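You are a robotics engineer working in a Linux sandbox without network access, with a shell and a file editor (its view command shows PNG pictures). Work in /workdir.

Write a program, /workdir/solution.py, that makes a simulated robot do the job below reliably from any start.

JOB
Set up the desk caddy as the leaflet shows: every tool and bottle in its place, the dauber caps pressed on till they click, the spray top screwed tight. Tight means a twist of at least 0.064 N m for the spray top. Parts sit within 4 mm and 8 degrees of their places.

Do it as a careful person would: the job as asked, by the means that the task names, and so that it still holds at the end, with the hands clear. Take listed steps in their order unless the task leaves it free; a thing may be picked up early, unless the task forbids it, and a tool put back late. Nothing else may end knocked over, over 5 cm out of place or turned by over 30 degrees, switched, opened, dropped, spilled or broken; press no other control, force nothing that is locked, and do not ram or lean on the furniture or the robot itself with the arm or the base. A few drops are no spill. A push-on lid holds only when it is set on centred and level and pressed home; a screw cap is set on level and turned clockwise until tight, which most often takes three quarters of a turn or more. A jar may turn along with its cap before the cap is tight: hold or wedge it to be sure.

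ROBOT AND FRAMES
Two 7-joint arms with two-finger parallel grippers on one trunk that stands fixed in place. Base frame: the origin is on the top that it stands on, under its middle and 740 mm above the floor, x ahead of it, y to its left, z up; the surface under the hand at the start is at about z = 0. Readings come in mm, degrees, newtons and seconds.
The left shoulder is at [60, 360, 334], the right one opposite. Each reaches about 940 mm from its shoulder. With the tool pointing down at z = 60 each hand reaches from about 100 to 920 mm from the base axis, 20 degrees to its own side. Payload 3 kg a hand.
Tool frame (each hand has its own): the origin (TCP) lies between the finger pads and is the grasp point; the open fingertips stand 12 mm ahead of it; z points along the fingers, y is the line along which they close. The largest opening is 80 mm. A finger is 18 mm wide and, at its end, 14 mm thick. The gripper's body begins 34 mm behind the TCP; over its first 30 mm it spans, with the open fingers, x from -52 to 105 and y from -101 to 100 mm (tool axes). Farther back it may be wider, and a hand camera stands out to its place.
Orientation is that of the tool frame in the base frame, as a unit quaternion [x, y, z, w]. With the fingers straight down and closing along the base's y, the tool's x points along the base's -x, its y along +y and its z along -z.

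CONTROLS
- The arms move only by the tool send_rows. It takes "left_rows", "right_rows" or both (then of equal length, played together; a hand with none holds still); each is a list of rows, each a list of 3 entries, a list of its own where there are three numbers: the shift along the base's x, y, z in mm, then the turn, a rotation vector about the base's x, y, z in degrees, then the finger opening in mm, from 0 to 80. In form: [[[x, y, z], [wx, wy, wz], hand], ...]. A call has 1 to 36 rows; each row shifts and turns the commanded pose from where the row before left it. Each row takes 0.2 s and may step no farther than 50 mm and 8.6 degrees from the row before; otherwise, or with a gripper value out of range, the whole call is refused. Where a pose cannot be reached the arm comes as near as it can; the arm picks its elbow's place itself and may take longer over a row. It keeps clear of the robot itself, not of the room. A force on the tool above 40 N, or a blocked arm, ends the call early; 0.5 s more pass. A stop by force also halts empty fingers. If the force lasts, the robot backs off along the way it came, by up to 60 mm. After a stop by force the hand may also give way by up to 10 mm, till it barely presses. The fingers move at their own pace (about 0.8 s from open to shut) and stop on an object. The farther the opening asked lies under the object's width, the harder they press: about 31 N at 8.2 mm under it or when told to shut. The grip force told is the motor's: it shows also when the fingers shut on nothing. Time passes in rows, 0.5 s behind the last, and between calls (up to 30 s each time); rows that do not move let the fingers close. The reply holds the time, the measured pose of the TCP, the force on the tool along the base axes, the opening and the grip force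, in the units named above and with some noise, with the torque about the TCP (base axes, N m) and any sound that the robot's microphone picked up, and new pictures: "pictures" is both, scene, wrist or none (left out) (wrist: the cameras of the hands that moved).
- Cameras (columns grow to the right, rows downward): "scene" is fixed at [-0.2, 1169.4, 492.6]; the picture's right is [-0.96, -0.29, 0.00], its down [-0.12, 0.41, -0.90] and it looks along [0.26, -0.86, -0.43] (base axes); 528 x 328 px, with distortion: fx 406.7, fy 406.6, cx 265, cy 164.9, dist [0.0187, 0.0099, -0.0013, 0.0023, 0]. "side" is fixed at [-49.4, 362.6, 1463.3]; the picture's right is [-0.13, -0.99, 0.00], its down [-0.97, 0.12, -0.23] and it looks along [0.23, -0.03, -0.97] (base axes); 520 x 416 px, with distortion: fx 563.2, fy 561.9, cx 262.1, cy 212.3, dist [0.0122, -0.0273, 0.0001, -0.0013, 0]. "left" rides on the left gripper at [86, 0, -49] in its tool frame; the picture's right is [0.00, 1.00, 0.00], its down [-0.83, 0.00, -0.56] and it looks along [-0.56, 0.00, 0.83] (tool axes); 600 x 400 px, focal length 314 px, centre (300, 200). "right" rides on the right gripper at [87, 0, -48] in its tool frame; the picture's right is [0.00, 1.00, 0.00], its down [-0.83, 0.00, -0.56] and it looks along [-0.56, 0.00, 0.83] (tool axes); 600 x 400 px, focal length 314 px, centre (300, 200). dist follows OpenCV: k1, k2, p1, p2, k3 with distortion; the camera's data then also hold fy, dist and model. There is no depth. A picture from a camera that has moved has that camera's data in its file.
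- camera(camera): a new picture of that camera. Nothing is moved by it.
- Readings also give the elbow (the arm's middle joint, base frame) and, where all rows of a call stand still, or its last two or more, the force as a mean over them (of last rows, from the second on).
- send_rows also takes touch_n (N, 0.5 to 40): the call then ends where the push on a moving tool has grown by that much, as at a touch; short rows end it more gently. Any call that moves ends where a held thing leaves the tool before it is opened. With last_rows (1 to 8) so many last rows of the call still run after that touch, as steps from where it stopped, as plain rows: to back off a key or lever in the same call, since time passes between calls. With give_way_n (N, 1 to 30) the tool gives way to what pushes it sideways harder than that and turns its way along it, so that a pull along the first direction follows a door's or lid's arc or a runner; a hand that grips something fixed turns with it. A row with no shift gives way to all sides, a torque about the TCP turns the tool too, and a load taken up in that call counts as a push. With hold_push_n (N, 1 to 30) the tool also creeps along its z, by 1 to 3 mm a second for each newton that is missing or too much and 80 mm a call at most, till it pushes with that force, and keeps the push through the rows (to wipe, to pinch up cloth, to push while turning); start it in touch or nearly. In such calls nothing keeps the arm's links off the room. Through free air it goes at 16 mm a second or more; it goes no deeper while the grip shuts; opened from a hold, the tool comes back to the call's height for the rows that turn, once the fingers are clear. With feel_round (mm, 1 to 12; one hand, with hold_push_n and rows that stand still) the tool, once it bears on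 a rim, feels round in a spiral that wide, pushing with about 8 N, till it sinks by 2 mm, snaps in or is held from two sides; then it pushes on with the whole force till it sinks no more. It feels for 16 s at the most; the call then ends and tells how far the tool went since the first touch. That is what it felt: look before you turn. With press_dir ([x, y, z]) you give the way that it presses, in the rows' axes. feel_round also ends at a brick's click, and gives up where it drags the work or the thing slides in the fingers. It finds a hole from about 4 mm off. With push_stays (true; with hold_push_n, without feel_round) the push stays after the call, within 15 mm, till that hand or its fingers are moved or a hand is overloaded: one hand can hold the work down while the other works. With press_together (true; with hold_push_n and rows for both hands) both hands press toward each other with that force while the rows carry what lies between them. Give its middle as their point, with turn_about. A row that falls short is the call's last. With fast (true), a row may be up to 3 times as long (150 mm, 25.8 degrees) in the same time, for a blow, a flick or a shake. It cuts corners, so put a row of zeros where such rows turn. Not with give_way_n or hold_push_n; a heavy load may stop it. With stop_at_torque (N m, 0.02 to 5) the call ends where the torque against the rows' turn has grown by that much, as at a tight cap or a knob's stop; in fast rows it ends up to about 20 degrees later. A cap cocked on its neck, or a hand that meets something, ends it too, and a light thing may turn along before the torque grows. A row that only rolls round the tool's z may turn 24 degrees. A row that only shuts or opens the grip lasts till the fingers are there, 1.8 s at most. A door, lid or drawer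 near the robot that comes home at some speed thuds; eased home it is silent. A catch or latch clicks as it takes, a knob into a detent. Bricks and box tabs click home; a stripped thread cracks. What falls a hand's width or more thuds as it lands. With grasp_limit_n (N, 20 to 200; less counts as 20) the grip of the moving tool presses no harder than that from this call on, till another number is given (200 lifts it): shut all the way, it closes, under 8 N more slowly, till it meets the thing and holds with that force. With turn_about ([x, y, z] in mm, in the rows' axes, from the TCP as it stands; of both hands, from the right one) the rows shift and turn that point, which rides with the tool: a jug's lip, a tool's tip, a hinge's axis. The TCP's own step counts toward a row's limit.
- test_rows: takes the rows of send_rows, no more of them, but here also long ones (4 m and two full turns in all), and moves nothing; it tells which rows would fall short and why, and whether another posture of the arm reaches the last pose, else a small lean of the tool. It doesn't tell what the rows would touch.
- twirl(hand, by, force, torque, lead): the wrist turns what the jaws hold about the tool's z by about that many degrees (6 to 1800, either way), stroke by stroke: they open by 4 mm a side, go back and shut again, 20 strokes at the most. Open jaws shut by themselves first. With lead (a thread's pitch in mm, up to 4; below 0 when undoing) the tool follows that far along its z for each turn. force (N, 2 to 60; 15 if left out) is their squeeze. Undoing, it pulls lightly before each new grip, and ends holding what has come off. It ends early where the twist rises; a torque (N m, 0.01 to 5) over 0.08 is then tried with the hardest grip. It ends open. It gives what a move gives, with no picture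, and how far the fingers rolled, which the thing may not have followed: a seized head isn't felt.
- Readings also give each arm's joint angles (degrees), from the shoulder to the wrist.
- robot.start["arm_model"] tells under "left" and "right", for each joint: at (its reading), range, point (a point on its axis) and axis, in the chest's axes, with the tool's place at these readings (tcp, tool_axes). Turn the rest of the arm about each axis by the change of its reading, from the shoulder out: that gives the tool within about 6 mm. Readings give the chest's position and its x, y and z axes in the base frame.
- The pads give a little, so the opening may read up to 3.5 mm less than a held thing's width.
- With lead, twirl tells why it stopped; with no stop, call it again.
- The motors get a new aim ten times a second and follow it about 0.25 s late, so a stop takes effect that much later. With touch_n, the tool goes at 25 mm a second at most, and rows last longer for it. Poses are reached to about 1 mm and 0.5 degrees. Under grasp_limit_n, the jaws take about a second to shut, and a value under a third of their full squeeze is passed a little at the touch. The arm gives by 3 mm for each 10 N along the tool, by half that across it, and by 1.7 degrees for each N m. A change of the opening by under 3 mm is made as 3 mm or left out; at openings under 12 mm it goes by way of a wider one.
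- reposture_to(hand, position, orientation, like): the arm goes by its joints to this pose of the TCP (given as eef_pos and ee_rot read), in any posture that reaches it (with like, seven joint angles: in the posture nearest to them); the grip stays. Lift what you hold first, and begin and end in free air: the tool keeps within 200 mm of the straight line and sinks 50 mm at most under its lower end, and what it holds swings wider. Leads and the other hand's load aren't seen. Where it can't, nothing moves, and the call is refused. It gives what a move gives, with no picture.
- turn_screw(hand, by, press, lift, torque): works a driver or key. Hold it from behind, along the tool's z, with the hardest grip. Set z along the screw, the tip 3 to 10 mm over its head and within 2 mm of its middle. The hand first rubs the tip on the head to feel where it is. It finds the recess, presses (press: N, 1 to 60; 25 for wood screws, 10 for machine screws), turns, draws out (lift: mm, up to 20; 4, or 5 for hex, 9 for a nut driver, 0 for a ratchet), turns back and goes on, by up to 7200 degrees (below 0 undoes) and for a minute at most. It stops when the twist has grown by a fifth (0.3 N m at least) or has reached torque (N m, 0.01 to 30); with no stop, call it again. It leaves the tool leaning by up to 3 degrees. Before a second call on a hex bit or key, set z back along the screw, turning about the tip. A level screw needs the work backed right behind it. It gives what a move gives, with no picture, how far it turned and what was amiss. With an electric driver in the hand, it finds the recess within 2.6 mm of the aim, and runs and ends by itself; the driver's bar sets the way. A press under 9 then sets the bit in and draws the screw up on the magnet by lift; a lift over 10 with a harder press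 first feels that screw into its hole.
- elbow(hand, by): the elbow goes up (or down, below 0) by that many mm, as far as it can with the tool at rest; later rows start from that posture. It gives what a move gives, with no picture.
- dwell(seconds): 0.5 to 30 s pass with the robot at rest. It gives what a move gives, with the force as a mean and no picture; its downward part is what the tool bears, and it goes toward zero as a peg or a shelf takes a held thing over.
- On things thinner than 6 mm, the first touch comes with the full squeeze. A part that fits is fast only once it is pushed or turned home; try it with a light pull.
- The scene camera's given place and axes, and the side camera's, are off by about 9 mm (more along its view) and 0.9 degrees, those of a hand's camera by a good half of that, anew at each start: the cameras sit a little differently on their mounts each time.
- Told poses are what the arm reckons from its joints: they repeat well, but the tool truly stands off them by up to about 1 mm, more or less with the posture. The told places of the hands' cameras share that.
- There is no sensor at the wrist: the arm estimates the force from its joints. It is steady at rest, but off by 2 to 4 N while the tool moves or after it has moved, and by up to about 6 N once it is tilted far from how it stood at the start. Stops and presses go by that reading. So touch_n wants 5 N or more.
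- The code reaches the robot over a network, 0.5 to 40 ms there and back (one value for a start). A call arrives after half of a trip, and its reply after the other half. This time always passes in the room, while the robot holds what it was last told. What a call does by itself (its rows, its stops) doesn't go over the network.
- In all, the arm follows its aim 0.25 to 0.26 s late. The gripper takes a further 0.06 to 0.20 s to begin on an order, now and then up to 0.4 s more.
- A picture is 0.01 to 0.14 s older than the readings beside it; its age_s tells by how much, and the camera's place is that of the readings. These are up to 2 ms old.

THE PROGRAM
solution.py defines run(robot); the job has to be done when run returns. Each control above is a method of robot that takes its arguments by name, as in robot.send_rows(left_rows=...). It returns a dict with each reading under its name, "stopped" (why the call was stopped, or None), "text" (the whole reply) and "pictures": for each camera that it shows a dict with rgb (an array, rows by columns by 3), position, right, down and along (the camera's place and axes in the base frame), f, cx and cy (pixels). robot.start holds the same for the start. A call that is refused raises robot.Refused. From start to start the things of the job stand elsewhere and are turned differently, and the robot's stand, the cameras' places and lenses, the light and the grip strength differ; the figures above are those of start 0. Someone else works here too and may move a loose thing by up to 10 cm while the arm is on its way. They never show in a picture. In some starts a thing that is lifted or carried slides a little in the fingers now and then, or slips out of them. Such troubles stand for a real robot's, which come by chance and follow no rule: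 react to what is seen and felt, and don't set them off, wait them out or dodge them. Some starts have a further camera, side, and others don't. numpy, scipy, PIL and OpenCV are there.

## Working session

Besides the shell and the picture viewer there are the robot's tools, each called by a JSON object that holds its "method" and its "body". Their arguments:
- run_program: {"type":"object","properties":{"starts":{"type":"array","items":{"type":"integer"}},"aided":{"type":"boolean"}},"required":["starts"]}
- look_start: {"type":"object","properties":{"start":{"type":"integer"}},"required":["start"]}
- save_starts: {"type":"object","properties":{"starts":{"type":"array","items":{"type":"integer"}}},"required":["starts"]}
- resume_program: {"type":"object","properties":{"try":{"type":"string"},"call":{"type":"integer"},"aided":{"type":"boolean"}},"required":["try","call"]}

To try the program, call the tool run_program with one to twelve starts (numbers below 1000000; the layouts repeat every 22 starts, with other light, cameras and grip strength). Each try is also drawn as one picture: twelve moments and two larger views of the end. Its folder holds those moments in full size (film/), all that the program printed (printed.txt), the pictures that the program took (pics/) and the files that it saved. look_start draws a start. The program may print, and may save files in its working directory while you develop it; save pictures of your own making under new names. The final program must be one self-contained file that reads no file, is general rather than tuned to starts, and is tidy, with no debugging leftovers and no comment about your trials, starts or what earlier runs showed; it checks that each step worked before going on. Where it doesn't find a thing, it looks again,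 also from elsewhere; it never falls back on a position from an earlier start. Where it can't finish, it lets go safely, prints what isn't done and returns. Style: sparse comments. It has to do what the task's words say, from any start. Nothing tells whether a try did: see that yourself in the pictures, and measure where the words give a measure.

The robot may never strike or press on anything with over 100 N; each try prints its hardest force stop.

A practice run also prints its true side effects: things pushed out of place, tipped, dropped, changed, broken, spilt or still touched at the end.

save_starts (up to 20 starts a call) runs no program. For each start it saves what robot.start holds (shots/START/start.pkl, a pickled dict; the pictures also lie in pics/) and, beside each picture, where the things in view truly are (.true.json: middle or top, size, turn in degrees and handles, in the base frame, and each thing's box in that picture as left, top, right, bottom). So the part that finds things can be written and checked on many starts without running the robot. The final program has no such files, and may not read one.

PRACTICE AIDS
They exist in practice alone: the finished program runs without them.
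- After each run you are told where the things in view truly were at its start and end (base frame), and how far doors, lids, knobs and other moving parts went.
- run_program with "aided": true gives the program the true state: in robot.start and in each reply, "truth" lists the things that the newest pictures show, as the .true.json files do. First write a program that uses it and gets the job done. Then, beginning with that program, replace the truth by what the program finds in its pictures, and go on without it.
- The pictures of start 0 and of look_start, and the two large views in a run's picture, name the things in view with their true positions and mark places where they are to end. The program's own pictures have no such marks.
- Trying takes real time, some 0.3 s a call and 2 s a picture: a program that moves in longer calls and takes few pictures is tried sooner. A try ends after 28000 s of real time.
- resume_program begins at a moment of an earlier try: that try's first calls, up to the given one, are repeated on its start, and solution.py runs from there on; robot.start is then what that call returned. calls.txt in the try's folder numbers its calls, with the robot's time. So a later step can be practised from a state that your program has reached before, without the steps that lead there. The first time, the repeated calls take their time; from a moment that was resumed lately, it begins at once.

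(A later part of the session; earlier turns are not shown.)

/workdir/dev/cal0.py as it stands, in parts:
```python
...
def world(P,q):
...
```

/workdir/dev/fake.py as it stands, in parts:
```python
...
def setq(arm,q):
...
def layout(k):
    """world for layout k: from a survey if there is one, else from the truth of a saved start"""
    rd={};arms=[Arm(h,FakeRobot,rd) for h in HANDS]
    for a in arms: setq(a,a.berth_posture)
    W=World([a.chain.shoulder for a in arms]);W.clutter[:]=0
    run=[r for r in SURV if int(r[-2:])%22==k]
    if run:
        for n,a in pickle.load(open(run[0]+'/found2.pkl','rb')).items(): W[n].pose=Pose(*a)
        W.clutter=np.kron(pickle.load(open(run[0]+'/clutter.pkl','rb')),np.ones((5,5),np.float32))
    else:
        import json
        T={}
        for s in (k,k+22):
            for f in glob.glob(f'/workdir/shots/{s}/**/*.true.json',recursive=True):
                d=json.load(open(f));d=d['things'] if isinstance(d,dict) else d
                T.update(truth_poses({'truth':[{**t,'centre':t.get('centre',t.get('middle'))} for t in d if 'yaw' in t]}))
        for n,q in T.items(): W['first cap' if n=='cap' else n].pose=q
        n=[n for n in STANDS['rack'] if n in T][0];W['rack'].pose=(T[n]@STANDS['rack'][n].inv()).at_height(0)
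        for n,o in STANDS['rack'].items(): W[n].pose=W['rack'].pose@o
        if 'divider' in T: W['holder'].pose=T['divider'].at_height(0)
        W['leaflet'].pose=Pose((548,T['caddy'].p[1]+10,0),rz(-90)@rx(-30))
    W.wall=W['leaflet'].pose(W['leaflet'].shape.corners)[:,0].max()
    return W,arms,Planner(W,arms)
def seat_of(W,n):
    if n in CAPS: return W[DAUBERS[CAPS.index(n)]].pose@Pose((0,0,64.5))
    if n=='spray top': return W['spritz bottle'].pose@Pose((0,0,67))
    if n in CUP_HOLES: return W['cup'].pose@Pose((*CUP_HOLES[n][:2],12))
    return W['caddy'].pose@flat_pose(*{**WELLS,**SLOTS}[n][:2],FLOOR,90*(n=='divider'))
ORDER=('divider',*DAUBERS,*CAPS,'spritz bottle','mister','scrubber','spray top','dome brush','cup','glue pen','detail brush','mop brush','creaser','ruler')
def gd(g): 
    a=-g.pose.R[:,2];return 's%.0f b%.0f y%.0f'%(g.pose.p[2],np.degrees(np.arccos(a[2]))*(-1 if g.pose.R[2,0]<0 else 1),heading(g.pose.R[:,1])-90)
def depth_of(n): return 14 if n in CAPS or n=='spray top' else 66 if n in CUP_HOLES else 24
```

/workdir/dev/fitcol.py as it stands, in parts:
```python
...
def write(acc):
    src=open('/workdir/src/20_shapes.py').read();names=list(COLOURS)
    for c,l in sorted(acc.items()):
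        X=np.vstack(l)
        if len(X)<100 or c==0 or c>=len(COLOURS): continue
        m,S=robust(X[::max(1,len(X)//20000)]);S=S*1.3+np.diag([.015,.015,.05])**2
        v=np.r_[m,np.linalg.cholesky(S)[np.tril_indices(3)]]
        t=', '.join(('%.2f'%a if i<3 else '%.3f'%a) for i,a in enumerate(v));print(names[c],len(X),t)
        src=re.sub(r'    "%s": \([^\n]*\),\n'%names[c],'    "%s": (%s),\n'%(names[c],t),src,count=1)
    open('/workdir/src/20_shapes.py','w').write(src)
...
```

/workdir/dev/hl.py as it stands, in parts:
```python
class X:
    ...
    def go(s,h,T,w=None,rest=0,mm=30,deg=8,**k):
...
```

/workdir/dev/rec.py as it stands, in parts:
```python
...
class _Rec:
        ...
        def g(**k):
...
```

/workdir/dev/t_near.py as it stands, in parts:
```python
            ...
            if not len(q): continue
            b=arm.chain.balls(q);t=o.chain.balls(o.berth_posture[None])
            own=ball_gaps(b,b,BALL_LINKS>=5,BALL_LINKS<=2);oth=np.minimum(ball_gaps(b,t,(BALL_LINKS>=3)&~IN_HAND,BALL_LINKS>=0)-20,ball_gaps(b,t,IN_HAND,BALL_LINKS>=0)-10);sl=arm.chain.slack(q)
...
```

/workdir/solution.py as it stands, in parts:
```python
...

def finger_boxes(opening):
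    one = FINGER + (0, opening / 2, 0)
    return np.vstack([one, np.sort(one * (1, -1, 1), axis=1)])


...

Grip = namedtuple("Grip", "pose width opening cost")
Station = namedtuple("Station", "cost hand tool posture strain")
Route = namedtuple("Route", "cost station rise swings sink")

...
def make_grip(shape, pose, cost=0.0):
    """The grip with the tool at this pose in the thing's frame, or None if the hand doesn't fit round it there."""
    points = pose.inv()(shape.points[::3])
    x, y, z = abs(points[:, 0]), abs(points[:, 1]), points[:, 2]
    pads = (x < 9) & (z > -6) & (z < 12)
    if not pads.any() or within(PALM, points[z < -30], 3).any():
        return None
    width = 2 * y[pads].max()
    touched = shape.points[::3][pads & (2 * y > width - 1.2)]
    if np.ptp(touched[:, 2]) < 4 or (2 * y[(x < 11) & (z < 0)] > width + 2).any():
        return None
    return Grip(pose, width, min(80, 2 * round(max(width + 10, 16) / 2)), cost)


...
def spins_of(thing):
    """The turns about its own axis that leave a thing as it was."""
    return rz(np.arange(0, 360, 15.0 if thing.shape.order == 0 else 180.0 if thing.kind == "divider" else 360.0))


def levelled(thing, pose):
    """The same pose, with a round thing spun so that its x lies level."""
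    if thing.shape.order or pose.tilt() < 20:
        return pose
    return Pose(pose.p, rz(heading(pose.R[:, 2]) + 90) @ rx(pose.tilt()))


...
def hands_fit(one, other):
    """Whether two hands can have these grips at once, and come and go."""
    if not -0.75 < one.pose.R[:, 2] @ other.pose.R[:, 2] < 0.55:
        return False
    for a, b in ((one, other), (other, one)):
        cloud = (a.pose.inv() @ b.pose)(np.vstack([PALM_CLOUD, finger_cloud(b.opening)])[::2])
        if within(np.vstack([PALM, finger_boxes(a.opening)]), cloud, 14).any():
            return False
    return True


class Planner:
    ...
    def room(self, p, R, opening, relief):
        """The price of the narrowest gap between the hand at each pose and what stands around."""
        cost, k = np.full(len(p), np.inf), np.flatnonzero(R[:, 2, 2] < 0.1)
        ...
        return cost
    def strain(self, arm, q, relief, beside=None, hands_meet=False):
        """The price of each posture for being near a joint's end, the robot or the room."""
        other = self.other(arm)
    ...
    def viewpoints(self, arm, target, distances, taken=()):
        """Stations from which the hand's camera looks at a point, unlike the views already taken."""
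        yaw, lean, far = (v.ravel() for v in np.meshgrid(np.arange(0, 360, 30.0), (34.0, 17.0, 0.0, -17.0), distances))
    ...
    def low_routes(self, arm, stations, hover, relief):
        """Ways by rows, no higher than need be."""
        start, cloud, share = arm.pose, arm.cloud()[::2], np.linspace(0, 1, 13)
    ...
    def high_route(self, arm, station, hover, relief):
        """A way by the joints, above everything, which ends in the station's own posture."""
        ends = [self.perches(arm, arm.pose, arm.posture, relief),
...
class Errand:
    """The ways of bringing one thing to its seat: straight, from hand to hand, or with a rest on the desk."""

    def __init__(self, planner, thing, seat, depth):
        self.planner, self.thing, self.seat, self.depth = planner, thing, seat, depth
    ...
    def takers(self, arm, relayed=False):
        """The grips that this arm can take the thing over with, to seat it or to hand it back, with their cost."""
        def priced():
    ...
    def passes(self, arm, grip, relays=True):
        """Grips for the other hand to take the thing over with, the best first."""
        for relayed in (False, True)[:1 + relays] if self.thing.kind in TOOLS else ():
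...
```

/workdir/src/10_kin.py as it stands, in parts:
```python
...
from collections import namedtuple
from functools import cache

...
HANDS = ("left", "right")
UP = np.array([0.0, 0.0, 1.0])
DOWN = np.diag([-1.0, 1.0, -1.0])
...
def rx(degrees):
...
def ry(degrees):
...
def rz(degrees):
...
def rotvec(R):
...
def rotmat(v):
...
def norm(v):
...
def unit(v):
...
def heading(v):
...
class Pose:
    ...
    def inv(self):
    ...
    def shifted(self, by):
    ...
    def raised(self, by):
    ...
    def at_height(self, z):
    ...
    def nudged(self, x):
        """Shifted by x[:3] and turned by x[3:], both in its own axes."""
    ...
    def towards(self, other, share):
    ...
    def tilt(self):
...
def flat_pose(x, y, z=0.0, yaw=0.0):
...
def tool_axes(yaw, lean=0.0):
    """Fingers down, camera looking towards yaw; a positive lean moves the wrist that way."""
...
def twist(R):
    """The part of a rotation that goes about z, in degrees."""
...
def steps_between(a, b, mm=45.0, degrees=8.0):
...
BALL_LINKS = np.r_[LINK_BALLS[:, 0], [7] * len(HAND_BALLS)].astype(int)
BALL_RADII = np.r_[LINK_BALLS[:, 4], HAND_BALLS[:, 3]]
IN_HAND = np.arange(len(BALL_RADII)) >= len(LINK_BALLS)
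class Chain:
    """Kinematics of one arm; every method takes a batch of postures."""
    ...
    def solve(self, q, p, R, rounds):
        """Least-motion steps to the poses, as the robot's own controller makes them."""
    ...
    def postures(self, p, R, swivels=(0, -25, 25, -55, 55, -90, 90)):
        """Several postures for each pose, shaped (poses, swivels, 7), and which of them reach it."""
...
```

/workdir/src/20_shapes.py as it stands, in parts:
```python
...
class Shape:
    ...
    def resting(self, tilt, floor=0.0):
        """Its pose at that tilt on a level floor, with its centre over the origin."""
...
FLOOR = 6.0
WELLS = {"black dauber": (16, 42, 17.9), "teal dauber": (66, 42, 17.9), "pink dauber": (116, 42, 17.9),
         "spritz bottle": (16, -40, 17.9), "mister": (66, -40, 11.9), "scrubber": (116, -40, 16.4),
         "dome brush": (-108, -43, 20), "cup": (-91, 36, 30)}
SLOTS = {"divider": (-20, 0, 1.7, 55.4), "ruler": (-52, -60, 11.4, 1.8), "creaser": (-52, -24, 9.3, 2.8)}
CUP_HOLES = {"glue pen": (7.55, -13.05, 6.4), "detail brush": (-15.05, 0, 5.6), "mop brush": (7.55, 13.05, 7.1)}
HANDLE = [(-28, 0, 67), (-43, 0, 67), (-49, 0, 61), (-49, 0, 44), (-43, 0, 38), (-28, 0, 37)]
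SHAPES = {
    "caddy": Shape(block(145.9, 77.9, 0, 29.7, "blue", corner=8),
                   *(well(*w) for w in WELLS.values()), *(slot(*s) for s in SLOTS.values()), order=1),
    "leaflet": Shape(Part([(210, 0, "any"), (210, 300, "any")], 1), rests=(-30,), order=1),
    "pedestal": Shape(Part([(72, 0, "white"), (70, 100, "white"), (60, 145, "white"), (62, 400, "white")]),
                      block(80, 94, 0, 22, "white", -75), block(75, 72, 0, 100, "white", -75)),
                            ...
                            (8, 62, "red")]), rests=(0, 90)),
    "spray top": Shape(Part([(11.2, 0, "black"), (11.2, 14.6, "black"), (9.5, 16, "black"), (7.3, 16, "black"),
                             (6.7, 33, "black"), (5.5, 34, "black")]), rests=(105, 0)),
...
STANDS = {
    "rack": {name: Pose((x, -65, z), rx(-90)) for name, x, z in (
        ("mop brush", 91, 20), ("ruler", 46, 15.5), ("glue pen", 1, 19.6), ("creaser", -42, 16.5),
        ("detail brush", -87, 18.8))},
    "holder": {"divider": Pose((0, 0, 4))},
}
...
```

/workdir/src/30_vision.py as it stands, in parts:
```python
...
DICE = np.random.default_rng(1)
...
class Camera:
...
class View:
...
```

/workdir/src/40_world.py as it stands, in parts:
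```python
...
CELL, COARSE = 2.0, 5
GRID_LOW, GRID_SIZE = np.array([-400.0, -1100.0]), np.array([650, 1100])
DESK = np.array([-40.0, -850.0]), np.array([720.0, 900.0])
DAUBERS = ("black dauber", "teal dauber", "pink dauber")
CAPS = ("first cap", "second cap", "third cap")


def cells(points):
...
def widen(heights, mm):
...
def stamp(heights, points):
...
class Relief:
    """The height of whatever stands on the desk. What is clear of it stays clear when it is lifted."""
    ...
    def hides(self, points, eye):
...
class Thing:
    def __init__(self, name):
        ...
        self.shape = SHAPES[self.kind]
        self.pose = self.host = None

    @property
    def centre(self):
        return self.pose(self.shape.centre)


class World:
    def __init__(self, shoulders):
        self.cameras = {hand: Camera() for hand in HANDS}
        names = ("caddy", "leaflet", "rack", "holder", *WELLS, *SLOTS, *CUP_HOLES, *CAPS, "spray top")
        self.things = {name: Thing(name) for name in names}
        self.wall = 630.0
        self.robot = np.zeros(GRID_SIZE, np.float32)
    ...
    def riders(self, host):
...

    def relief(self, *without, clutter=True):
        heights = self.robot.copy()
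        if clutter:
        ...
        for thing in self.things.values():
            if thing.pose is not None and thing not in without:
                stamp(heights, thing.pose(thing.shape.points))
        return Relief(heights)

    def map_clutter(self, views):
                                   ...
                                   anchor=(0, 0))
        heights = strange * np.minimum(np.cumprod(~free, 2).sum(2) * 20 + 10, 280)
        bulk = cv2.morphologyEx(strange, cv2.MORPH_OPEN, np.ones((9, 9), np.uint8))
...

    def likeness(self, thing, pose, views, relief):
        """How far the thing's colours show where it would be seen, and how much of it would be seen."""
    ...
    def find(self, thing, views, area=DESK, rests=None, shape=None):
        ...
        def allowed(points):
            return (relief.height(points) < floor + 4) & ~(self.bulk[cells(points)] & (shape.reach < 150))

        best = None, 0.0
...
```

```bash
cd /workdir
python - <<'EOF'
import re
p='/workdir/src/20_shapes.py';s=open(p).read()
s+='''
# Where everything belongs, in the leaflet's order, and how deep it goes in there.
Seat = namedtuple("Seat", "host place depth")
DAUBERS = ("black dauber", "teal dauber", "pink dauber")
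CAPS = ("first cap", "second cap", "third cap")


def in_caddy(*names):
    return {name: Seat("caddy", flat_pose(*{**WELLS, **SLOTS}[name][:2], FLOOR, 90 * (name == "divider")), 24)
            for name in names}


SEATS = {
    **in_caddy("divider", *DAUBERS),
    **{cap: Seat(dauber, Pose((0, 0, 65.5)), 13) for cap, dauber in zip(CAPS, DAUBERS)},
    **in_caddy("spritz bottle", "mister", "scrubber"),
    "spray top": Seat("spritz bottle", Pose((0, 0, 73.5)), 6),
    **in_caddy("dome brush", "cup"),
    **{name: Seat("cup", Pose((x, y, 12)), 66) for name, (x, y, _) in CUP_HOLES.items()},
    **in_caddy("creaser", "ruler"),
}
'''
open(p,'w').write(s)

p='/workdir/src/40_world.py';s=open(p).read()
s=s.replace('''DAUBERS = ("black dauber", "teal dauber", "pink dauber")
CAPS = ("first cap", "second cap", "third cap")
''','')
s=s.replace('''        self.pose = self.host = None

    @property
    def centre(self):
        return self.pose(self.shape.centre)
''','''        self.pose = self.host = self.last_place = None
        self.fast = False

    @property
    def centre(self):
        return self.pose(self.shape.centre)

    @property
    def seated(self):
        return self.host is not None and self.name in SEATS and self.host.name == SEATS[self.name].host
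''')
s=s.replace('''        self.cameras = {hand: Camera() for hand in HANDS}
        names = ("caddy", "leaflet", "rack", "holder", *WELLS, *SLOTS, *CUP_HOLES, *CAPS, "spray top")
        self.things = {name: Thing(name) for name in names}
''','''        self.things = {name: Thing(name) for name in ("caddy", "leaflet", *STANDS, *SEATS)}
''')
s=s.replace('''    def relief(self, *without, clutter=True):
''','''    def lose(self, thing, near):
        for lost in (*self.riders(thing), thing):
            lost.pose, lost.host, lost.last_place = None, None, near

    def seat(self, thing):
        """Where a thing belongs, once its host is in place too."""
        host = self[SEATS[thing.name].host]
        return (self.seat(host) if host.name in SEATS and not host.seated else host.pose) @ SEATS[thing.name].place

    def relief(self, *without, clutter=True, as_seated=()):
''')
s=s.replace('''            if thing.pose is not None and thing not in without:
                stamp(heights, thing.pose(thing.shape.points))
''','''            if thing in as_seated:
                stamp(heights, self.seat(thing)(thing.shape.points))
            elif thing.pose is not None and thing not in without:
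                stamp(heights, thing.pose(thing.shape.points))
''')
s=s.replace('''        heights = strange * np.minimum''','''        strange[floor[..., 0] < DESK[0][0]] = 0
        heights = strange * np.minimum''')
s=s.replace('''    def likeness(self''','''    def explain_clutter(self, thing):
        """Takes a thing that has been found out of the clutter."""
        footprint = np.zeros(GRID_SIZE, np.float32)
        footprint[cells(thing.pose(thing.shape.points))] = 1
        self.clutter[(widen(footprint, 40) > 0) & ~self.bulk] = 0

    def likeness(self''')
s=s.replace('''            return (relief.height(points) < floor + 4) & ~(self.bulk[cells(points)] & (shape.reach < 150))
''','''            borne = (relief.height(points) < floor + 4) & (relief.height(points, 20) > floor - 4)
            return borne & ~(self.bulk[cells(points)] & (shape.reach < 150))
''')
open(p,'w').write(s)
EOF
cat > src/50_arm.py <<'EOF'
# ---------------------------------------------------------------- arms

# Boxes in the tool's frame; a finger's y counts outward from its pad.
FINGER = np.array([((-9, 0, -4), (9, 14.5, 12)), ((-10, 0, -12), (10, 18, -4)), ((-10, 0, -20), (10, 22, -12)),
                   ((-11, 2, -34), (11, 27, -20))], float)
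PALM = np.array([((-21, -102, -50), (21, 102, -34)), ((-26, -102, -75), (26, 102, -50)),
                 ((-32, -102, -105), (32, 102, -75)), ((-52, -18, -86), (-20, 18, -42)),
                 ((82, -16, -54), (99, 16, -46)), ((72, -16, -64), (106, 16, -54)), ((72, -16, -88), (111, 16, -64)),
                 ((20, -8, -100), (75, 8, -60))], float)
FINGER_OUTLINE = np.array([(side * x, y, z) for side in (-1, 1) for x, y, z in (
    (9, 0, 12), (9, 14, 12), (9, 0, -6), (11, 20, -6), (12, 4, -30), (15, 60, -34))], float)
EYE = Pose((86, 0, -49), ry(-34.2))

Station = namedtuple("Station", "cost tool posture strain")


class Setback(Exception):
    """A step that didn't go as planned."""


def finger_boxes(opening):
    one = FINGER + (0, opening / 2, 0)
    return np.vstack([one, np.sort(one * (1, -1, 1), axis=1)])


def within(boxes, points, margin):
    points = points[..., None, :]
    return ((points > boxes[:, 0] - margin) & (points < boxes[:, 1] + margin)).all(-1).any(-1)


def box_cloud(boxes, step):
    clouds = []
    for low, high in boxes:
        axes = [np.linspace(a, b, int(np.ceil((b - a) / step)) + 1) for a, b in zip(low, high)]
        grid = np.stack(np.meshgrid(*axes), -1).reshape(-1, 3)
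        clouds.append(grid[((grid == low) | (grid == high)).any(1)])
    cloud = np.vstack(clouds)
    return cloud[~within(boxes, cloud, -0.5)].astype(np.float32)


@cache
def finger_cloud(opening):
    return box_cloud(finger_boxes(opening), 9)


PALM_CLOUD = box_cloud(PALM, 14)


def backed(tool, by):
    return tool.shifted(-by * tool.R[:, 2])


class Arm:
    def __init__(self, name, robot, readings):
        self.name, self.robot, self.readings = name, robot, readings
        self.chain = Chain(robot.start["arm_model"][name], np.array(robot.start["chest position"]))
        self.camera, self.opening = Camera(), 80.0
        self.held = self.hold = None
        self.side = np.sign(self.chain.shoulder[1])
        self.berth, self.far_berth = (self.station_towards(bearing * self.side) for bearing in (70, 150))

    def station_towards(self, bearing):
        tool = Pose(self.chain.shoulder * (1, 1, 0) + rz(bearing) @ (420, 0, 380), tool_axes(bearing))
        return Station(0.0, tool, self.chain.postures(tool.p[None], tool.R[None])[0][0, 0], 0.0)

    def reading(self, name):
        return np.array(self.readings[f"{self.name}_{name}"], float)

    @property
    def pose(self):
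        return Pose(self.reading("eef_pos"), Rotation.from_quat(self.reading("ee_rot")).as_matrix())

    @property
    def posture(self):
        return self.reading("joint angles")

    @property
    def width(self):
        return float(self.reading("width"))

    def at(self, station):
        return norm(self.pose.p - station.tool.p) < 30

    @property
    def parked(self):
        return self.at(self.berth) or self.at(self.far_berth)

    def load(self):
        """Points over what it holds, in the tool's frame."""
        return self.hold(self.held.shape.points[::25]) if self.held else np.zeros((0, 3))

    def cloud(self, opening=None):
        """Points over the hand and its load, with the fingers as they are and at this opening."""
        widths = {round(self.width), round(opening or self.width)}
        return np.vstack([PALM_CLOUD, *map(finger_cloud, widths), self.load()]).astype(np.float32)

    def call(self, control, **arguments):
        reply = getattr(self.robot, control)(**arguments)
        self.readings.update(reply)
        if self.held:
            self.held.pose = self.pose @ self.hold
        return reply

    def rows(self, start, pose, mm, degrees=8.0):
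        n = steps_between(start, pose, mm, degrees)
        return [[((pose.p - start.p) / n).tolist(), (rotvec(pose.R @ start.R.T) / n).tolist(), self.opening]] * n

    def still(self, count):
        return [[[0, 0, 0], [0, 0, 0], self.opening]] * count

    def send(self, rows, pictures=None, **options):
        for first in range(0, len(rows), 36):
            wanted = {"pictures": pictures} if pictures and first + 36 >= len(rows) else {}
            reply = self.call("send_rows", **{f"{self.name}_rows": rows[first:first + 36]}, **wanted, **options)
            if reply["stopped"]:
                break
        self.mind_load(reply)
        return reply

    def mind_load(self, reply):
        if self.held and "left the tool" in (reply["stopped"] or ""):
            raise Dropped(self)

    def can_glide(self, *path):
        rows = [row for a, b in zip([self.pose, *path], path) for row in self.rows(a, b, 900, 90)]
        return "fall short" not in self.robot.test_rows(**{f"{self.name}_rows": rows})["text"]

    def glide(self, *path, mm=40.0, opening=None, look=False):
        """Moves through free air, and gives the camera's view from there if asked. A new opening begins with the last legs."""
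        rows = []
        for a, b in zip([self.pose, *path], path):
            rows += self.rows(a, b, mm)
            self.opening = opening or self.opening
        reply = self.send(rows + self.still(2 * look), "wrist" if look else None)
        if reply["stopped"]:
            raise Setback(reply["stopped"].split(";")[0])
        if path and norm(self.pose.p - path[-1].p) > 8:
            raise Setback(f"the {self.name} hand fell short")
        return self.view(reply) if look else None

    def look(self):
        return self.glide(look=True)

    def view(self, reply):
        fingers = [self.pose((FINGER_OUTLINE + (0, self.width / 2, 0)) * (1, side, 1)) for side in (-1, 1)]
        view = View(reply["pictures"][self.name], self.camera, fingers)
        view.tool = self.pose
        return view

    def feel(self, *legs, force=8.0):
        """Goes to each (pose, mm a row) till it touches something; tells whether it did."""
        starts = [self.pose, *(pose for pose, _ in legs)]
        rows = [row for start, (pose, mm) in zip(starts, legs) for row in self.rows(start, pose, mm, 2)]
        return bool(self.send(rows + self.still(1), touch_n=force)["stopped"])

    def push(self, rows, force, **options):
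        return self.send(rows, hold_push_n=force, press_dir=[0, 0, -1], **options)

    def set_fingers(self, opening):
        self.opening = float(np.clip(opening, 0, 80))
        self.send(self.still(1))

    def swing(self, tool, posture):
        try:
            reply = self.call("reposture_to", hand=self.name, position=tool.p.tolist(), like=posture.tolist(),
                              orientation=Rotation.from_matrix(tool.R).as_quat().tolist())
        except self.robot.Refused:
            return False
        self.mind_load(reply)
        if reply["stopped"]:
            raise Setback(reply["stopped"].split(";")[0])
        return True
EOF
python - <<'EOF'
p='/workdir/src/50_arm.py';s=open(p).read()
s=s.replace('''def finger_boxes''','''class Dropped(Setback):
    def __init__(self, arm):
        super().__init__(f"it slipped out of the {arm.name} hand")
        self.arm = arm


def finger_boxes''',1)
open(p,'w').write(s)
EOF
cat > src/60_plan.py <<'EOF'
# ---------------------------------------------------------------- planning

Grip = namedtuple("Grip", "pose width opening cost")
Route = namedtuple("Route", "cost station rise swings sink")
Pick = namedtuple("Pick", "cost arm grip stations")

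TOOLS = (*CUP_HOLES, "ruler", "creaser")
# heights at which a thing may be gripped, the best first, and headings of the hand
HOLDS = {
    **{name: ((55, 63, 48), (0,)) for name in DAUBERS},
    "spritz bottle": ((51, 57, 80, 75, 42), (0,)), "mister": ((66, 76, 54), (0,)), "scrubber": ((46, 39), (0,)),
    "dome brush": ((38,), (0,)), "cap": ((14, 9.5), (0,)), "spray top": ((13.5, 8), (0,)),
    "cup": ((62, 52), (0, 180, 20, -20, 160, 200, 40, -40, 140, 220)), "divider": ((68, 56), (0,)),
    "glue pen": ((88, 94, 102, 108, 60, 45), (0,)), "detail brush": ((88, 94, 102, 60, 45), (0,)),
    "mop brush": ((88, 94, 104, 116, 70, 50), (0,)), "ruler": ((80, 60, 120, 134, 42, 24), (90, 270, 0, 180)),
    "creaser": ((80, 60, 100, 106, 42, 24), (90, 270, 0, 180)),
}
# how far from upright a thing rights itself when it is let go
RIGHTING = {"spray top": 28, "cap": 28}
REST_COST, LAY_COST, PASS_COST = 12.0, 34.0, 9.0
BARE = Relief(np.zeros(GRID_SIZE, np.float32))


def make_grip(shape, pose, cost=0.0, firm=True):
    """The grip with the tool at this pose in the thing's frame, or None if the hand doesn't fit round it there."""
    points = pose.inv()(shape.points[::3])
    x, y, z = abs(points[:, 0]), abs(points[:, 1]), points[:, 2]
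    pads = (x < 9) & (z > -6) & (z < 12)
    if not pads.any() or within(PALM, points[z < -30], 3).any():
        return None
    width = 2 * y[pads].max()
    touched = shape.points[::3][pads & (2 * y > width - 1.2)]
    if firm and (np.ptp(touched[:, 2]) < 4 or (2 * y[(x < 11) & (z < 0)] > width + 2).any()):
        return None
    return Grip(pose, width, min(80, 2 * round(max(width + 10, 16) / 2)), cost)


@cache
def grips_of(kind):
    shape, (heights, spins) = SHAPES[kind], HOLDS[kind]
    shifts = [(0, 0, 0), (0, 4, 1), (0, 8, 3)]
    if shape.height < 40:
        shifts += [(aside, back, price + 4) for _, back, price in shifts for aside in (-5, 5)]
    grips = []
    for (rank, height), spin, lean in product(enumerate(heights), spins, np.arange(-90, 91, 7.5)):
        for aside, back, price in shifts + [(0, 11, 8)] * int(abs(lean) == 90):
            pose = Pose(UP * height, tool_axes(spin, lean)).nudged((aside, 0, -back, 0, 0, 0))
            price += rank / 3 + abs(lean) / (60 if kind in TOOLS else 18) + 1.5 * bool(lean % 15) + (spin % 90 > 0)
            grips.append(make_grip(shape, pose, price))
    if shape.height < 40:
        grips += [make_grip(shape, Pose(shape.centre, tool_axes(0, 90) @ rz(roll)).nudged((0, 0, -5, 0, 0, 0)), 10, False)
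                  for roll in (90, -90)]
    return sorted(filter(None, grips), key=lambda grip: grip.cost)


def spins_of(thing):
    """The turns about its own axis that leave a thing as it was."""
    return rz(np.arange(0, 360, 15.0 if thing.shape.order == 0 else 180.0 if thing.kind == "divider" else 360.0))


def levelled(thing, pose):
    """The same pose, with a round thing spun so that its x lies level."""
    if thing.shape.order or pose.tilt() < 20:
        return pose
    return Pose(pose.p, rz(heading(pose.R[:, 2]) + 90) @ rx(pose.tilt()))


def hover_over(thing, pose, grip):
    """How far the hand has to rise from a grip for its fingertips to be above the thing."""
    return float(np.clip(pose(thing.shape.corners)[:, 2].max() + 20 - pose(grip.pose.p)[2], 20, 60))


def ball_gaps(a, b, mine, theirs):
    gaps = norm(a[:, mine, None] - b[:, None, theirs]) - BALL_RADII[mine, None] - BALL_RADII[theirs]
    return gaps.min((1, 2))


def hands_fit(one, other):
    """Whether two hands can have these grips at once, and come and go."""
    if not -0.75 < one.pose.R[:, 2] @ other.pose.R[:, 2] < 0.55:
        return False
    for a, b in ((one, other), (other, one)):
        cloud = (a.pose.inv() @ b.pose)(np.vstack([PALM_CLOUD, finger_cloud(b.opening)])[::2])
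        if within(np.vstack([PALM, finger_boxes(a.opening)]), cloud, 14).any():
            return False
    return True


class Planner:
    def __init__(self, world, arms):
        self.world, self.arms = world, arms
        self.barred = []

    def other(self, arm):
        return next(other for other in self.arms if other is not arm)

    def room(self, p, R, opening, relief):
        """The price of the narrowest gap between the hand at each pose and what stands around."""
        cost, k = np.full(len(p), np.inf), np.flatnonzero(R[:, 2, 2] < 0.1)
        axes, origin = R.transpose(0, 2, 1).astype(np.float32), p[:, None].astype(np.float32)
        for margin, price in ((2, 8), (4, 3), (8, 1), (14, 0)):
            for cloud, side, above in ((finger_cloud(opening), margin, 0.4 + margin / 20), (PALM_CLOUD, margin + 4, margin + 2)):
                points = cloud @ axes[k] + origin[k]
                k = k[(points[..., 2] - relief.height(points, side) > above).all(1)]
            cost[k] = price
        return cost

    def strain(self, arm, q, relief, beside=None, hands_meet=False):
        """The price of each posture for being near a joint's end, the robot or the room."""
        other = self.other(arm)
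        balls = arm.chain.balls(q)
        theirs = other.chain.balls(np.atleast_2d(other.far_berth.posture if beside is None else beside))
        fore, every = BALL_LINKS >= 5, BALL_LINKS >= 0
        gap = ball_gaps(balls, balls, fore, BALL_LINKS <= 2)
        gap = np.minimum(gap, ball_gaps(balls, theirs, (BALL_LINKS >= 3) & ~IN_HAND, every) - 12)
        gap = np.minimum(gap, ball_gaps(balls, theirs, IN_HAND, ~IN_HAND if hands_meet else every) - 10)
        for size, margin in ((BALL_RADII < 50, 54), (BALL_RADII >= 50, 66)):
            k = size & (BALL_LINKS >= 4) & ~IN_HAND
            gap = np.minimum(gap, (balls[:, k, 2] - 0.9 * BALL_RADII[k] - relief.height(balls[:, k], margin)).min(1))
        slack = arm.chain.slack(q)
        cost = np.maximum(0, 20 - slack) / 6 + np.maximum(0, 40 - gap) / 12 + abs(q[:, 2]) / 150
        return np.where((slack > 2) & (gap > 5), cost, np.inf)

    def stations(self, arm, p, R, opening, relief, rise, cost=0.0):
        """Those of the tool's poses that the arm can take and rise from, by their index, the best first."""
        cost = cost + self.room(p, R, opening, relief)
        for barred_arm, tool in self.barred:
            cost[(barred_arm is arm) & (norm(p - tool.p) < 8) & ((R * tool.R).sum((1, 2)) > 2.96)] = np.inf
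        k = np.flatnonzero(np.isfinite(cost) & (norm(p - 150 * R[:, :, 2] - arm.chain.shoulder) < 830))
        if not len(k):
            return {}
        q, ok = arm.chain.postures(p[k], R[k])
        k, q = np.repeat(k, ok.sum(1)), q[ok]
        if not len(k):
            return {}
        high, ok = arm.chain.solve(q, p[k] + rise * UP, R[k], 5)
        strain = np.maximum(self.strain(arm, q, relief), self.strain(arm, high, relief)) + np.where(ok, 0, np.inf)
        best = {}
        for i in np.argsort(cost[k] + strain):
            if np.isfinite(strain[i]):
                best.setdefault(k[i], Station(cost[k[i]] + strain[i], Pose(p[k[i]], R[k[i]]), q[i], strain[i]))
        return best

    def stations_for(self, arm, thing, pose, grip, relief, rise, level=False):
        R = pose.R @ spins_of(thing)
        p, R = pose.p + R @ grip.pose.p, R @ grip.pose.R
        cost = np.where(abs(R[:, 2, 1]) > 0.3, np.inf, 6 * abs(R[:, 2, 1])) if level else 0.0
        return list(self.stations(arm, p, R, grip.opening, relief, rise, cost).values())

    def viewpoints(self, arm, target, distances, taken=()):
        """Stations from which the hand's camera looks at a point, unlike the views already taken."""
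        yaw, lean, far = (v.ravel() for v in np.meshgrid(np.arange(0, 360, 30.0), (34.0, 17.0, 0.0, -17.0), distances))
        R = tool_axes(yaw, lean)
        eye = target - far[:, None] * (R @ EYE.R[:, 2])
        cost = abs(lean - 34) / 25 + (far - distances[0]) / 60
        for view in taken:
            cost += 3 * np.exp(-(norm(eye - view.pose.p) / 90) ** 2) + 2 * np.exp(-(norm(rotvec(R @ view.tool.R.T)) / 50) ** 2)
        relief = self.world.relief()
        cost += 6 * np.array([relief.hides(target[None] + 15 * UP, e)[0] for e in eye])
        return list(self.stations(arm, eye - R @ EYE.p, R, 80, Relief(relief.widened[0] + 25), 10, cost).values())

    def press_points(self, arm, top):
        """Stations with the shut fingertips on a point."""
        yaw, lean = (v.ravel() for v in np.meshgrid(np.arange(0, 360, 15.0), (0.0, 15.0, -15.0, 30.0, -30.0)))
        R = tool_axes(yaw, lean)
        p = top - np.einsum("nij,nj->ni", R, np.c_[-9 * np.sign(lean), 0 * lean, 12 + 0 * lean])
        return list(self.stations(arm, p + 3 * UP, R, 0, self.world.relief(), 20, abs(lean) / 4).values())

    def meeting(self, giver, grip, taken, back):
        """Stations in the air for a hand-over, each that far back along its fingers, or None."""
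        taker, relief = self.other(giver), self.world.relief(giver.held)
        a, b = grip.pose.R[:, 2], taken.pose.R[:, 2]
        own = np.c_[unit(np.cross(a + b, a - b)), unit(b - a), unit(a + b)]
        u = DICE.uniform(-1, 1, (240, 6))
        R = rz(90 * (giver.side - 1) + 50 * u[:, 0]) @ ry(60 * u[:, 1]) @ rx(25 * u[:, 2]) @ DOWN @ own.T
        p = (430, 0, 290) + (90, 130, 90) * u[:, 3:] - R @ (grip.pose.p + taken.pose.p) / 2
        load = giver.held.shape.points[::60] @ R.transpose(0, 2, 1) + p[:, None]
        cost = np.where((load[..., 2] > relief.height(load, 24) + 50).all(1), u[:, 5], np.inf)
        ends = []
        for arm, tool in ((giver, grip.pose), (taker, taken.pose)):
            ends.append(self.stations(arm, p + R @ tool.p, R @ tool.R, 80, relief, 10, cost))
            cost = np.where(np.isin(np.arange(len(p)), list(ends[0])), 0, np.inf)
        for k in sorted(ends[1], key=lambda k: ends[0][k].cost + ends[1][k].cost)[:20]:
            pair = []
            for arm, mine, theirs in ((giver, ends[0][k], ends[1][k]), (taker, ends[1][k], ends[0][k])):
                tool = backed(mine.tool, back)
                q, ok = arm.chain.solve(mine.posture[None], tool.p[None], tool.R[None], 8)
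                strain = self.strain(arm, np.vstack([mine.posture, q]), relief, theirs.posture, True).max()
                if ok[0] and strain < 4 and not any(x is arm and norm(t.p - tool.p) < 8 for x, t in self.barred):
                    pair.append(Station(0.0, tool, q[0], 0.0))
            if len(pair) == 2:
                return pair
        return None

    def low_routes(self, arm, stations, hover, cloud, relief):
        """Ways by rows, no higher than need be."""
        start, share = arm.pose, np.linspace(0, 1, 13)
        routes, paths = [], []
        for station in stations:
            goal = station.tool
            short = twist(goal.R @ start.R.T)
            for sweep in (short, short - 360 * np.sign(short)):
                if abs(sweep) > 300:
                    continue
                R = rz(sweep * share) @ rotmat(share[:, None] * rotvec(rz(-sweep) @ goal.R @ start.R.T)) @ start.R
                around = cloud @ R.transpose(0, 2, 1)
                for bulge in (0, 90, 200, -90):
                    p = start.p + share[:, None] * (goal.raised(hover).p - start.p)
                    p[:, 0] += bulge * np.sin(np.pi * share)
                    needs = [((relief.height(around + p[:, None], margin) - around[..., 2]).max() + 22, price)
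                             for margin, price in ((24, 0), (8, 2), (4, 5))]
                    price, cruise = min((price + need / 60, need) for need, price in needs)
                    if cruise < 480:
                        p[:, 2] = np.maximum(p[:, 2], cruise)
                        cost = station.cost - station.strain + price + abs(sweep) / 150 + abs(bulge) / 120
                        across = [Pose(*pose) for pose in zip(p, R)]
                        routes.append(Route(cost, station, [across[0], *across, across[-1], goal.raised(hover)], (), ()))
                        paths.append([start.towards(across[0], 0.5), *across,
                                      *(across[-1].towards(goal, s) for s in (0.35, 0.7, 1))])
        if not routes:
            return []
        q, strain = np.tile(arm.posture, (len(routes), 1)), []
        for poses in zip(*paths):
            q, ok = arm.chain.solve(q, np.array([a.p for a in poses]), np.array([a.R for a in poses]), 4)
            strain.append(self.strain(arm, q, relief, self.other(arm).posture) + np.where(ok, 0, np.inf))
        strain = 0.7 * strain[-1] + 0.3 * np.max(strain, 0)
        return [route._replace(cost=route.cost + s) for route, s in zip(routes, strain) if np.isfinite(s)]

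    def can_swing(self, arm, a, b, cloud, relief):
        q = a + np.linspace(0, 1, 15)[:, None] * (b - a)
        p, R = arm.chain.tool(q)
        line = unit(p[-1] - p[0])
        along = np.clip((p - p[0]) @ line, 0, norm(p[-1] - p[0]))
        points = cloud @ R.transpose(0, 2, 1) + p[:, None]
        return (norm(p - p[0] - along[:, None] * line).max() < 180 and p[:, 2].min() > min(p[0, 2], p[-1, 2]) - 40
                and (points[1:-1, :, 2] - relief.height(points[1:-1], 24)).min() > 40
                and np.isfinite(self.strain(arm, q[1:-1], relief, self.other(arm).posture)).all())

    def perches(self, arm, pose, posture, cloud, relief):
        """Poses high above this one, or above and aside, that the arm gets to in a straight line."""
        outward = unit((pose.p - arm.chain.shoulder) * (1, 1, 0))
        heights = np.unique(np.maximum(pose.p[2], (240, 300, 360, 420)))
        asides = [out * outward for out in (0, 70, 150, -90)] + [rz(way) @ outward * 200 for way in (45, -45, 0)]
        p = np.array([pose.at_height(z).p + aside for z in heights for aside in asides])
        R, q, ok = np.tile(pose.R, (len(p), 1, 1)), np.tile(posture, (len(p), 1)), True
        for share in (0.1, 0.2, 0.35, 0.5, 0.75, 1):
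            at = pose.p + share * (p - pose.p)
            q, reached = arm.chain.solve(q, at, R, 4)
            points = (cloud @ pose.R.T)[None] + at[:, None]
            clear = (points[..., 2] > relief.height(points, 8) + 8).all(1) | (norm((p - pose.p)[:, :2]) < 1)
            ok &= reached & clear & np.isfinite(self.strain(arm, q, relief, self.other(arm).posture))
        ok |= norm(p - pose.p) < 1
        first = {p[k, 2]: k for k in np.flatnonzero(ok)[::-1]}
        return [(Pose(p[k], pose.R), q[k]) for k in first.values()]

    def high_route(self, arm, station, hover, cloud, relief):
        """A way by the joints, above everything, which ends in the station's own posture."""
        ends = [self.perches(arm, arm.pose, arm.posture, cloud, relief),
                self.perches(arm, station.tool.raised(hover), station.posture, cloud, relief)]
        pairs = sorted(product(*ends), key=lambda pair: pair[0][0].p[2] + pair[1][0].p[2])
        for detours, (a, b) in product(((), (0.5,), (0.1, 0.9), (0, 0.5, 1)), pairs):
            middles = [(a[1] + share * (b[1] - a[1])) * (1, 0, 0, 0, 0, 0, 1) + (0, -20, 0, 135, 0, 65, 0) for share in detours]
            stops = [a, *((Pose(*(v[0] for v in arm.chain.tool(q[None]))), q) for q in middles), b]
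            if all(self.can_swing(arm, one[1], two[1], cloud, relief) for one, two in zip(stops, stops[1:])):
                cost = station.cost + (11 if arm.held else 5) + 2 * len(detours)
                return Route(cost, station, [a[0]], stops[1:], [b[0], station.tool.raised(hover)])
        return None

    def routes(self, arm, stations, hover, opening):
        relief, cloud, now = self.world.relief(arm.held), arm.cloud(opening)[::2], arm.pose.R
        near = sorted(stations, key=lambda s: s.cost + norm(rotvec(s.tool.R @ now.T)) / 120)[:5]
        routes = self.low_routes(arm, near, hover, cloud, relief)
        routes += filter(None, (self.high_route(arm, station, hover, cloud, relief) for station in stations[:3]))
        return sorted(routes, key=lambda route: route.cost)


class Errand:
    """The ways of bringing one thing to its seat: straight, from hand to hand, or with a rest on the desk.

    Without a seat, the thing only goes to a free spot."""

    def __init__(self, planner, thing, seat=None, relief=None):
        self.planner, self.thing, self.seat = planner, thing, seat
        self.relief = relief or planner.world.relief(thing)
        self.grips = grips_of(thing.kind)
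        self.known = {}

    def recall(self, key, work):
        if key not in self.known:
            self.known[key] = work()
        return self.known[key]

    def seatings(self, arm, grip):
        askew = grip.pose.R[2, 2] > -0.98 or norm(grip.pose.p[:2]) > 3
        if not self.seat or (self.thing.kind == "spray top" and askew):
            return []
        return self.recall((arm.name, grip), lambda: self.planner.stations_for(
            arm, self.thing, self.seat, grip, self.relief, SEATS[self.thing.name].depth + 12))

    def seating_cost(self, arm, grip):
        stations = self.seatings(arm, grip)
        return stations[0].cost if stations else np.inf

    def takers(self, arm, relayed=False):
        """The grips that this arm can take the thing over with, to seat it or to hand it back, with their cost."""
        def priced():
            if relayed:
                grips = [grip for grip in self.grips if grip.cost < 3.6 and abs(grip.pose.R[2, 2]) < 0.1]
                costs = [self.passing_cost(arm, grip, False) for grip in grips]
            else:
                grips = [grip for grip in self.grips if grip.cost < 5.5]
                costs = [self.seating_cost(arm, grip) for grip in grips]
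            pairs = [(grip.cost + cost, grip) for grip, cost in zip(grips, costs) if np.isfinite(cost)]
            return sorted(pairs, key=lambda pair: pair[0])[:60]

        return self.recall((arm.name, relayed), priced)

    def passes(self, arm, grip, relays=True):
        """Grips for the other hand to take the thing over with, the best first."""
        for relayed in (False, True)[:1 + relays] if self.seat and self.thing.kind in TOOLS else ():
            for (cost, taker), spin in product(self.takers(self.planner.other(arm), relayed), spins_of(self.thing)[::3]):
                turned = taker._replace(pose=Pose(R=spin) @ taker.pose)
                if hands_fit(grip, turned):
                    yield cost + PASS_COST, turned

    def passing_cost(self, arm, grip, relays=True):
        return next(self.passes(arm, grip, relays), (np.inf,))[0]

    def rest_poses(self):
        """Poses over the origin in which the thing may be put down, with their cost and the pose that it ends in."""
        shape, slant = self.thing.shape, RIGHTING.get(self.thing.kind, 0)
        poses = [(REST_COST if tilt == 0 else LAY_COST, shape.resting(tilt), shape.resting(tilt)) for tilt in shape.rests]
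        poses += [(REST_COST + tilt / 10, shape.resting(tilt), shape.resting(0)) for tilt in (slant / 2, slant) if slant]
        if self.thing.kind == "divider":
            return []
        return sorted(poses, key=lambda pose: pose[0])

    def rest_choices(self, grip):
        choices = []
        for cost, pose, end in self.rest_poses():
            R = pose.R @ spins_of(self.thing)
            p, R = pose.p + R @ grip.pose.p, R @ grip.pose.R
            room = self.planner.room(p, R, grip.opening, BARE) + np.where(abs(R[:, 2, 1]) > 0.3, np.inf, 0)
            if np.isfinite(room).any():
                choices.append((cost + room.min(), pose, end))
        return sorted(choices, key=lambda choice: choice[0])

    def resting_cost(self, grip):
        return min((choice[0] for choice in self.rest_choices(grip)), default=np.inf)

    def free_spots(self):
        """Places on the desk with room around them, the best first."""
        free = cv2.distanceTransform((self.relief.widened[0] == 0).astype(np.uint8), cv2.DIST_L2, 3) * CELL
        spots = np.mgrid[160:560:20, -600:800:20, 0:1].reshape(3, -1).T.astype(float)
        room = free[cells(spots)] - self.thing.shape.reach
        way = norm(spots - self.thing.centre * (1, 1, 0)) + norm(spots - self.planner.world["caddy"].pose.p)
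        cost = np.where(room > 20, np.maximum(0, 110 - room) / 10 + way / 300, np.inf)
        while np.isfinite(cost).any():
            spot = spots[cost.argmin()]
            yield spot
            cost[norm(spots - spot) < 70] = np.inf

    def rest(self, arm, grip):
        """Stations for putting the thing down so that it can go on from there, with its pose then, or None."""
        options = []
        for (_, pose, end), spot in product(self.rest_choices(grip)[:2], islice(self.free_spots(), 10)):
            for yaw in (0,) if pose.tilt() < 1 and not self.thing.shape.order else range(0, 360, 45):
                at = flat_pose(*spot, yaw)
                stations = self.planner.stations_for(arm, self.thing, at @ pose, grip, self.relief, 40, True)
                if stations:
                    options.append((stations[0].cost + len(options) / 6, stations, at @ pose, at @ end))
            if len(options) > 30:
                break
        best = np.inf, None
        for cost, stations, pose, end in sorted(options, key=lambda option: option[0])[:12]:
            if cost + 2 < best[0]:
                cost += min(self.pick(end, end.tilt() > 20).cost, 200) if self.seat else 0
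                best = min(best, (cost, (stations, pose)), key=lambda option: option[0])
        return best[1]

    def pick_stations(self, arm, pose, grip):
        return self.planner.stations_for(arm, self.thing, pose, grip, self.relief, hover_over(self.thing, pose, grip), True)

    def pick(self, pose=None, relays=True):
        """The arm, the grip and the stations with which the best whole way begins."""
        pose = levelled(self.thing, pose or self.thing.pose)
        best, options = Pick(np.inf, None, None, []), []
        for grip, arm in product(self.grips, self.planner.arms):
            cost = grip.cost + 0.7 * arm.parked
            stations = self.pick_stations(arm, pose, grip) if cost < best.cost - 1 else None
            if stations:
                options.append(Pick(cost + stations[0].cost, arm, grip, stations))
                onward = self.seating_cost(arm, grip) if self.seat else self.resting_cost(grip) - REST_COST
                best = min(best, options[-1]._replace(cost=options[-1].cost + onward), key=lambda pick: pick.cost)
        for option in sorted(options, key=lambda pick: pick.cost)[:60] if relays and self.seat else ():
            if option.cost + PASS_COST + 3 < best.cost:
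                onward = min(self.resting_cost(option.grip), self.passing_cost(option.arm, option.grip))
                best = min(best, option._replace(cost=option.cost + onward), key=lambda pick: pick.cost)
        return best

    def within_reach(self):
        pose = levelled(self.thing, self.thing.pose)
        return any(self.pick_stations(arm, pose, grip) for grip, arm in product(self.grips, self.planner.arms))
EOF
sed -i 's/^from functools import cache/from functools import cache\nfrom itertools import islice, product/' src/10_kin.py
python - <<'EOF'
p='/workdir/dev/fake.py';s=open(p).read()
s=s.replace('setq(a,a.berth_posture)','setq(a,a.berth.posture)')
s=s.replace("np.ones((5,5),np.float32))","np.ones((5,5),np.float32));W.clutter[:180]=0")
i=s.index('def seat_of');j=s.index('def gd')
s=s[:i]+"def seat_of(W,n): return W.seat(W[n])\nORDER=tuple(SEATS)\n"+s[j:s.index('def depth_of')]
open(p,'w').write(s)
for f in ('t_near','t_one'):
    p=f'/workdir/dev/{f}.py';s=open(p).read().replace('o.berth_posture','o.far_berth.posture');open(p,'w').write(s)
EOF
cat > dev/t_plan.py <<'EOF'
import sys; sys.path.insert(0,'/workdir/dev')
from fake import *
for k in ([int(a) for a in sys.argv[1].split(',')] if sys.argv[1]!='all' else range(22)):
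    W,arms,P=layout(k);out=[];t0=time.time()
    for n in ORDER:
        th=W[n];seat=seat_of(W,n)
        if th.pose is not None:
            E=Errand(P,th,seat);c,arm,g,st=E.pick()
            if arm is None: out.append(f'{n}:NONE[{E.within_reach()},{len(E.takers(arms[0]))},{len(E.takers(arms[1]))}]')
            elif c>9:
                d=E.seating_cost(arm,g);way='d' if abs(g.cost+.7+st[0].cost+d-c)<.01 else 'rest' if abs(g.cost+.7+st[0].cost+E.resting_cost(g)-c)<.01 else 'pass'
                out.append(f'{n[:5]}:{arm.name[0]} {way} {c:.0f}'+(f' ({gd(g)} p{st[0].cost:.0f} d{d:.0f})' if len(sys.argv)>2 else ''))
        th.pose=seat
    print(k,W['caddy'].pose.p[:2].round(),'%.0fs'%(time.time()-t0),' | '.join(out),flush=True)
EOF
export OMP_NUM_THREADS=1; (python dev/t_plan.py 0,1,2,3,4,5,6,7,8,9,10 > /tmp/a.txt 2>&1 &  python dev/t_plan.py 11,12,13,14,15,16,17,18,19,20,21 > /tmp/b.txt 2>&1; wait); cat /tmp/a.txt /tmp/b.txt
```

```text
0 [320. 345.] 34s secon:l d 16 | third cap:NONE[False,60,60] | spray:r rest 40 | mop b:l d 19 | creas:l pass 15 | ruler:l pass 16
1 [305. 310.] 31s third cap:NONE[False,60,60] | spray:l rest 24 | mop b:l d 19 | creas:l pass 15 | ruler:l pass 16
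2 [308. 129.] 22s spray:r rest 42 | mop b:l pass 25 | creas:l pass 14 | ruler:r d 10
3 [323. 143.] 21s cup:l d 15 | detai:l d 11 | mop b:r d 12 | creas:l pass 13 | ruler:r d 9
4 [316. 223.] 42s second cap:NONE[False,60,60] | third:r d 12 | spray top:NONE[False,0,18] | glue :l pass 21 | detai:l d 16 | mop b:l pass 28 | creas:l pass 19 | ruler:NONE[False,25,60]
5 [318. 140.] 18s mop b:r d 13 | creas:l pass 14
6 [308. 228.] 22s spray:l rest 41 | detai:l d 14 | mop b:l d 12 | creas:l pass 13 | ruler:l pass 13
7 [329.  39.] 23s mop b:r d 19 | creas:r pass 15 | ruler:r d 12
8 [308. -71.] 24s third:r d 10 | spray top:NONE[False,18,18] | mop b:r d 11 | creas:r pass 13
9 [308. 230.] 19s cup:l rest 19 | mop b:l d 13 | creas:l pass 13 | ruler:l pass 14
10 [252. 279.] 28s spray:l rest 24 | dome :r rest 16 | mop brush:NONE[False,59,60] | creas:l pass 23 | ruler:l pass 29
11 [308.  30.] 23s divider:NONE[False,38,38] | mop b:r d 13 | creas:l pass 18 | ruler:r d 12
12 [299.  88.] 27s spray:r rest 40 | detai:l d 12 | mop b:r d 17 | creas:l pass 14 | ruler:r pass 16
13 [319.   8.] 34s spray:l rest 26 | cup:l rest 16 | mop b:r d 10 | creas:r pass 15 | ruler:r pass 14
14 [313. 327.] 24s mop b:l d 17 | creas:l pass 15 | ruler:l pass 16
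15 [335. 204.] 18s mop b:l d 11 | creas:l pass 13 | ruler:l pass 14
16 [209. 118.] 40s scrub:r d 12 | spray:r rest 35 | detai:r d 13 | mop b:r d 13 | creas:l pass 14 | ruler:r pass 16
17 [308. 330.] 25s sprit:l rest 18 | glue :l d 12 | detai:l d 9 | mop b:l d 14 | creas:l pass 18 | ruler:l pass 16
18 [304. 313.] 24s mop b:l pass 27 | creas:l pass 16 | ruler:l pass 19
19 [316. 442.] 25s scrubber:NONE[False,11,40] | spray top:NONE[False,0,12] | mop b:l d 11 | creas:l pass 20 | ruler:l pass 22
20 [333. 130.] 19s mop b:r d 19 | creas:l pass 14
21 [ 301. -160.] 29s third:r d 10 | scrub:r rest 18 | spray:r rest 25 | detai:l d 10 | mop b:r d 10 | creas:r pass 13 | ruler:l d 9
```

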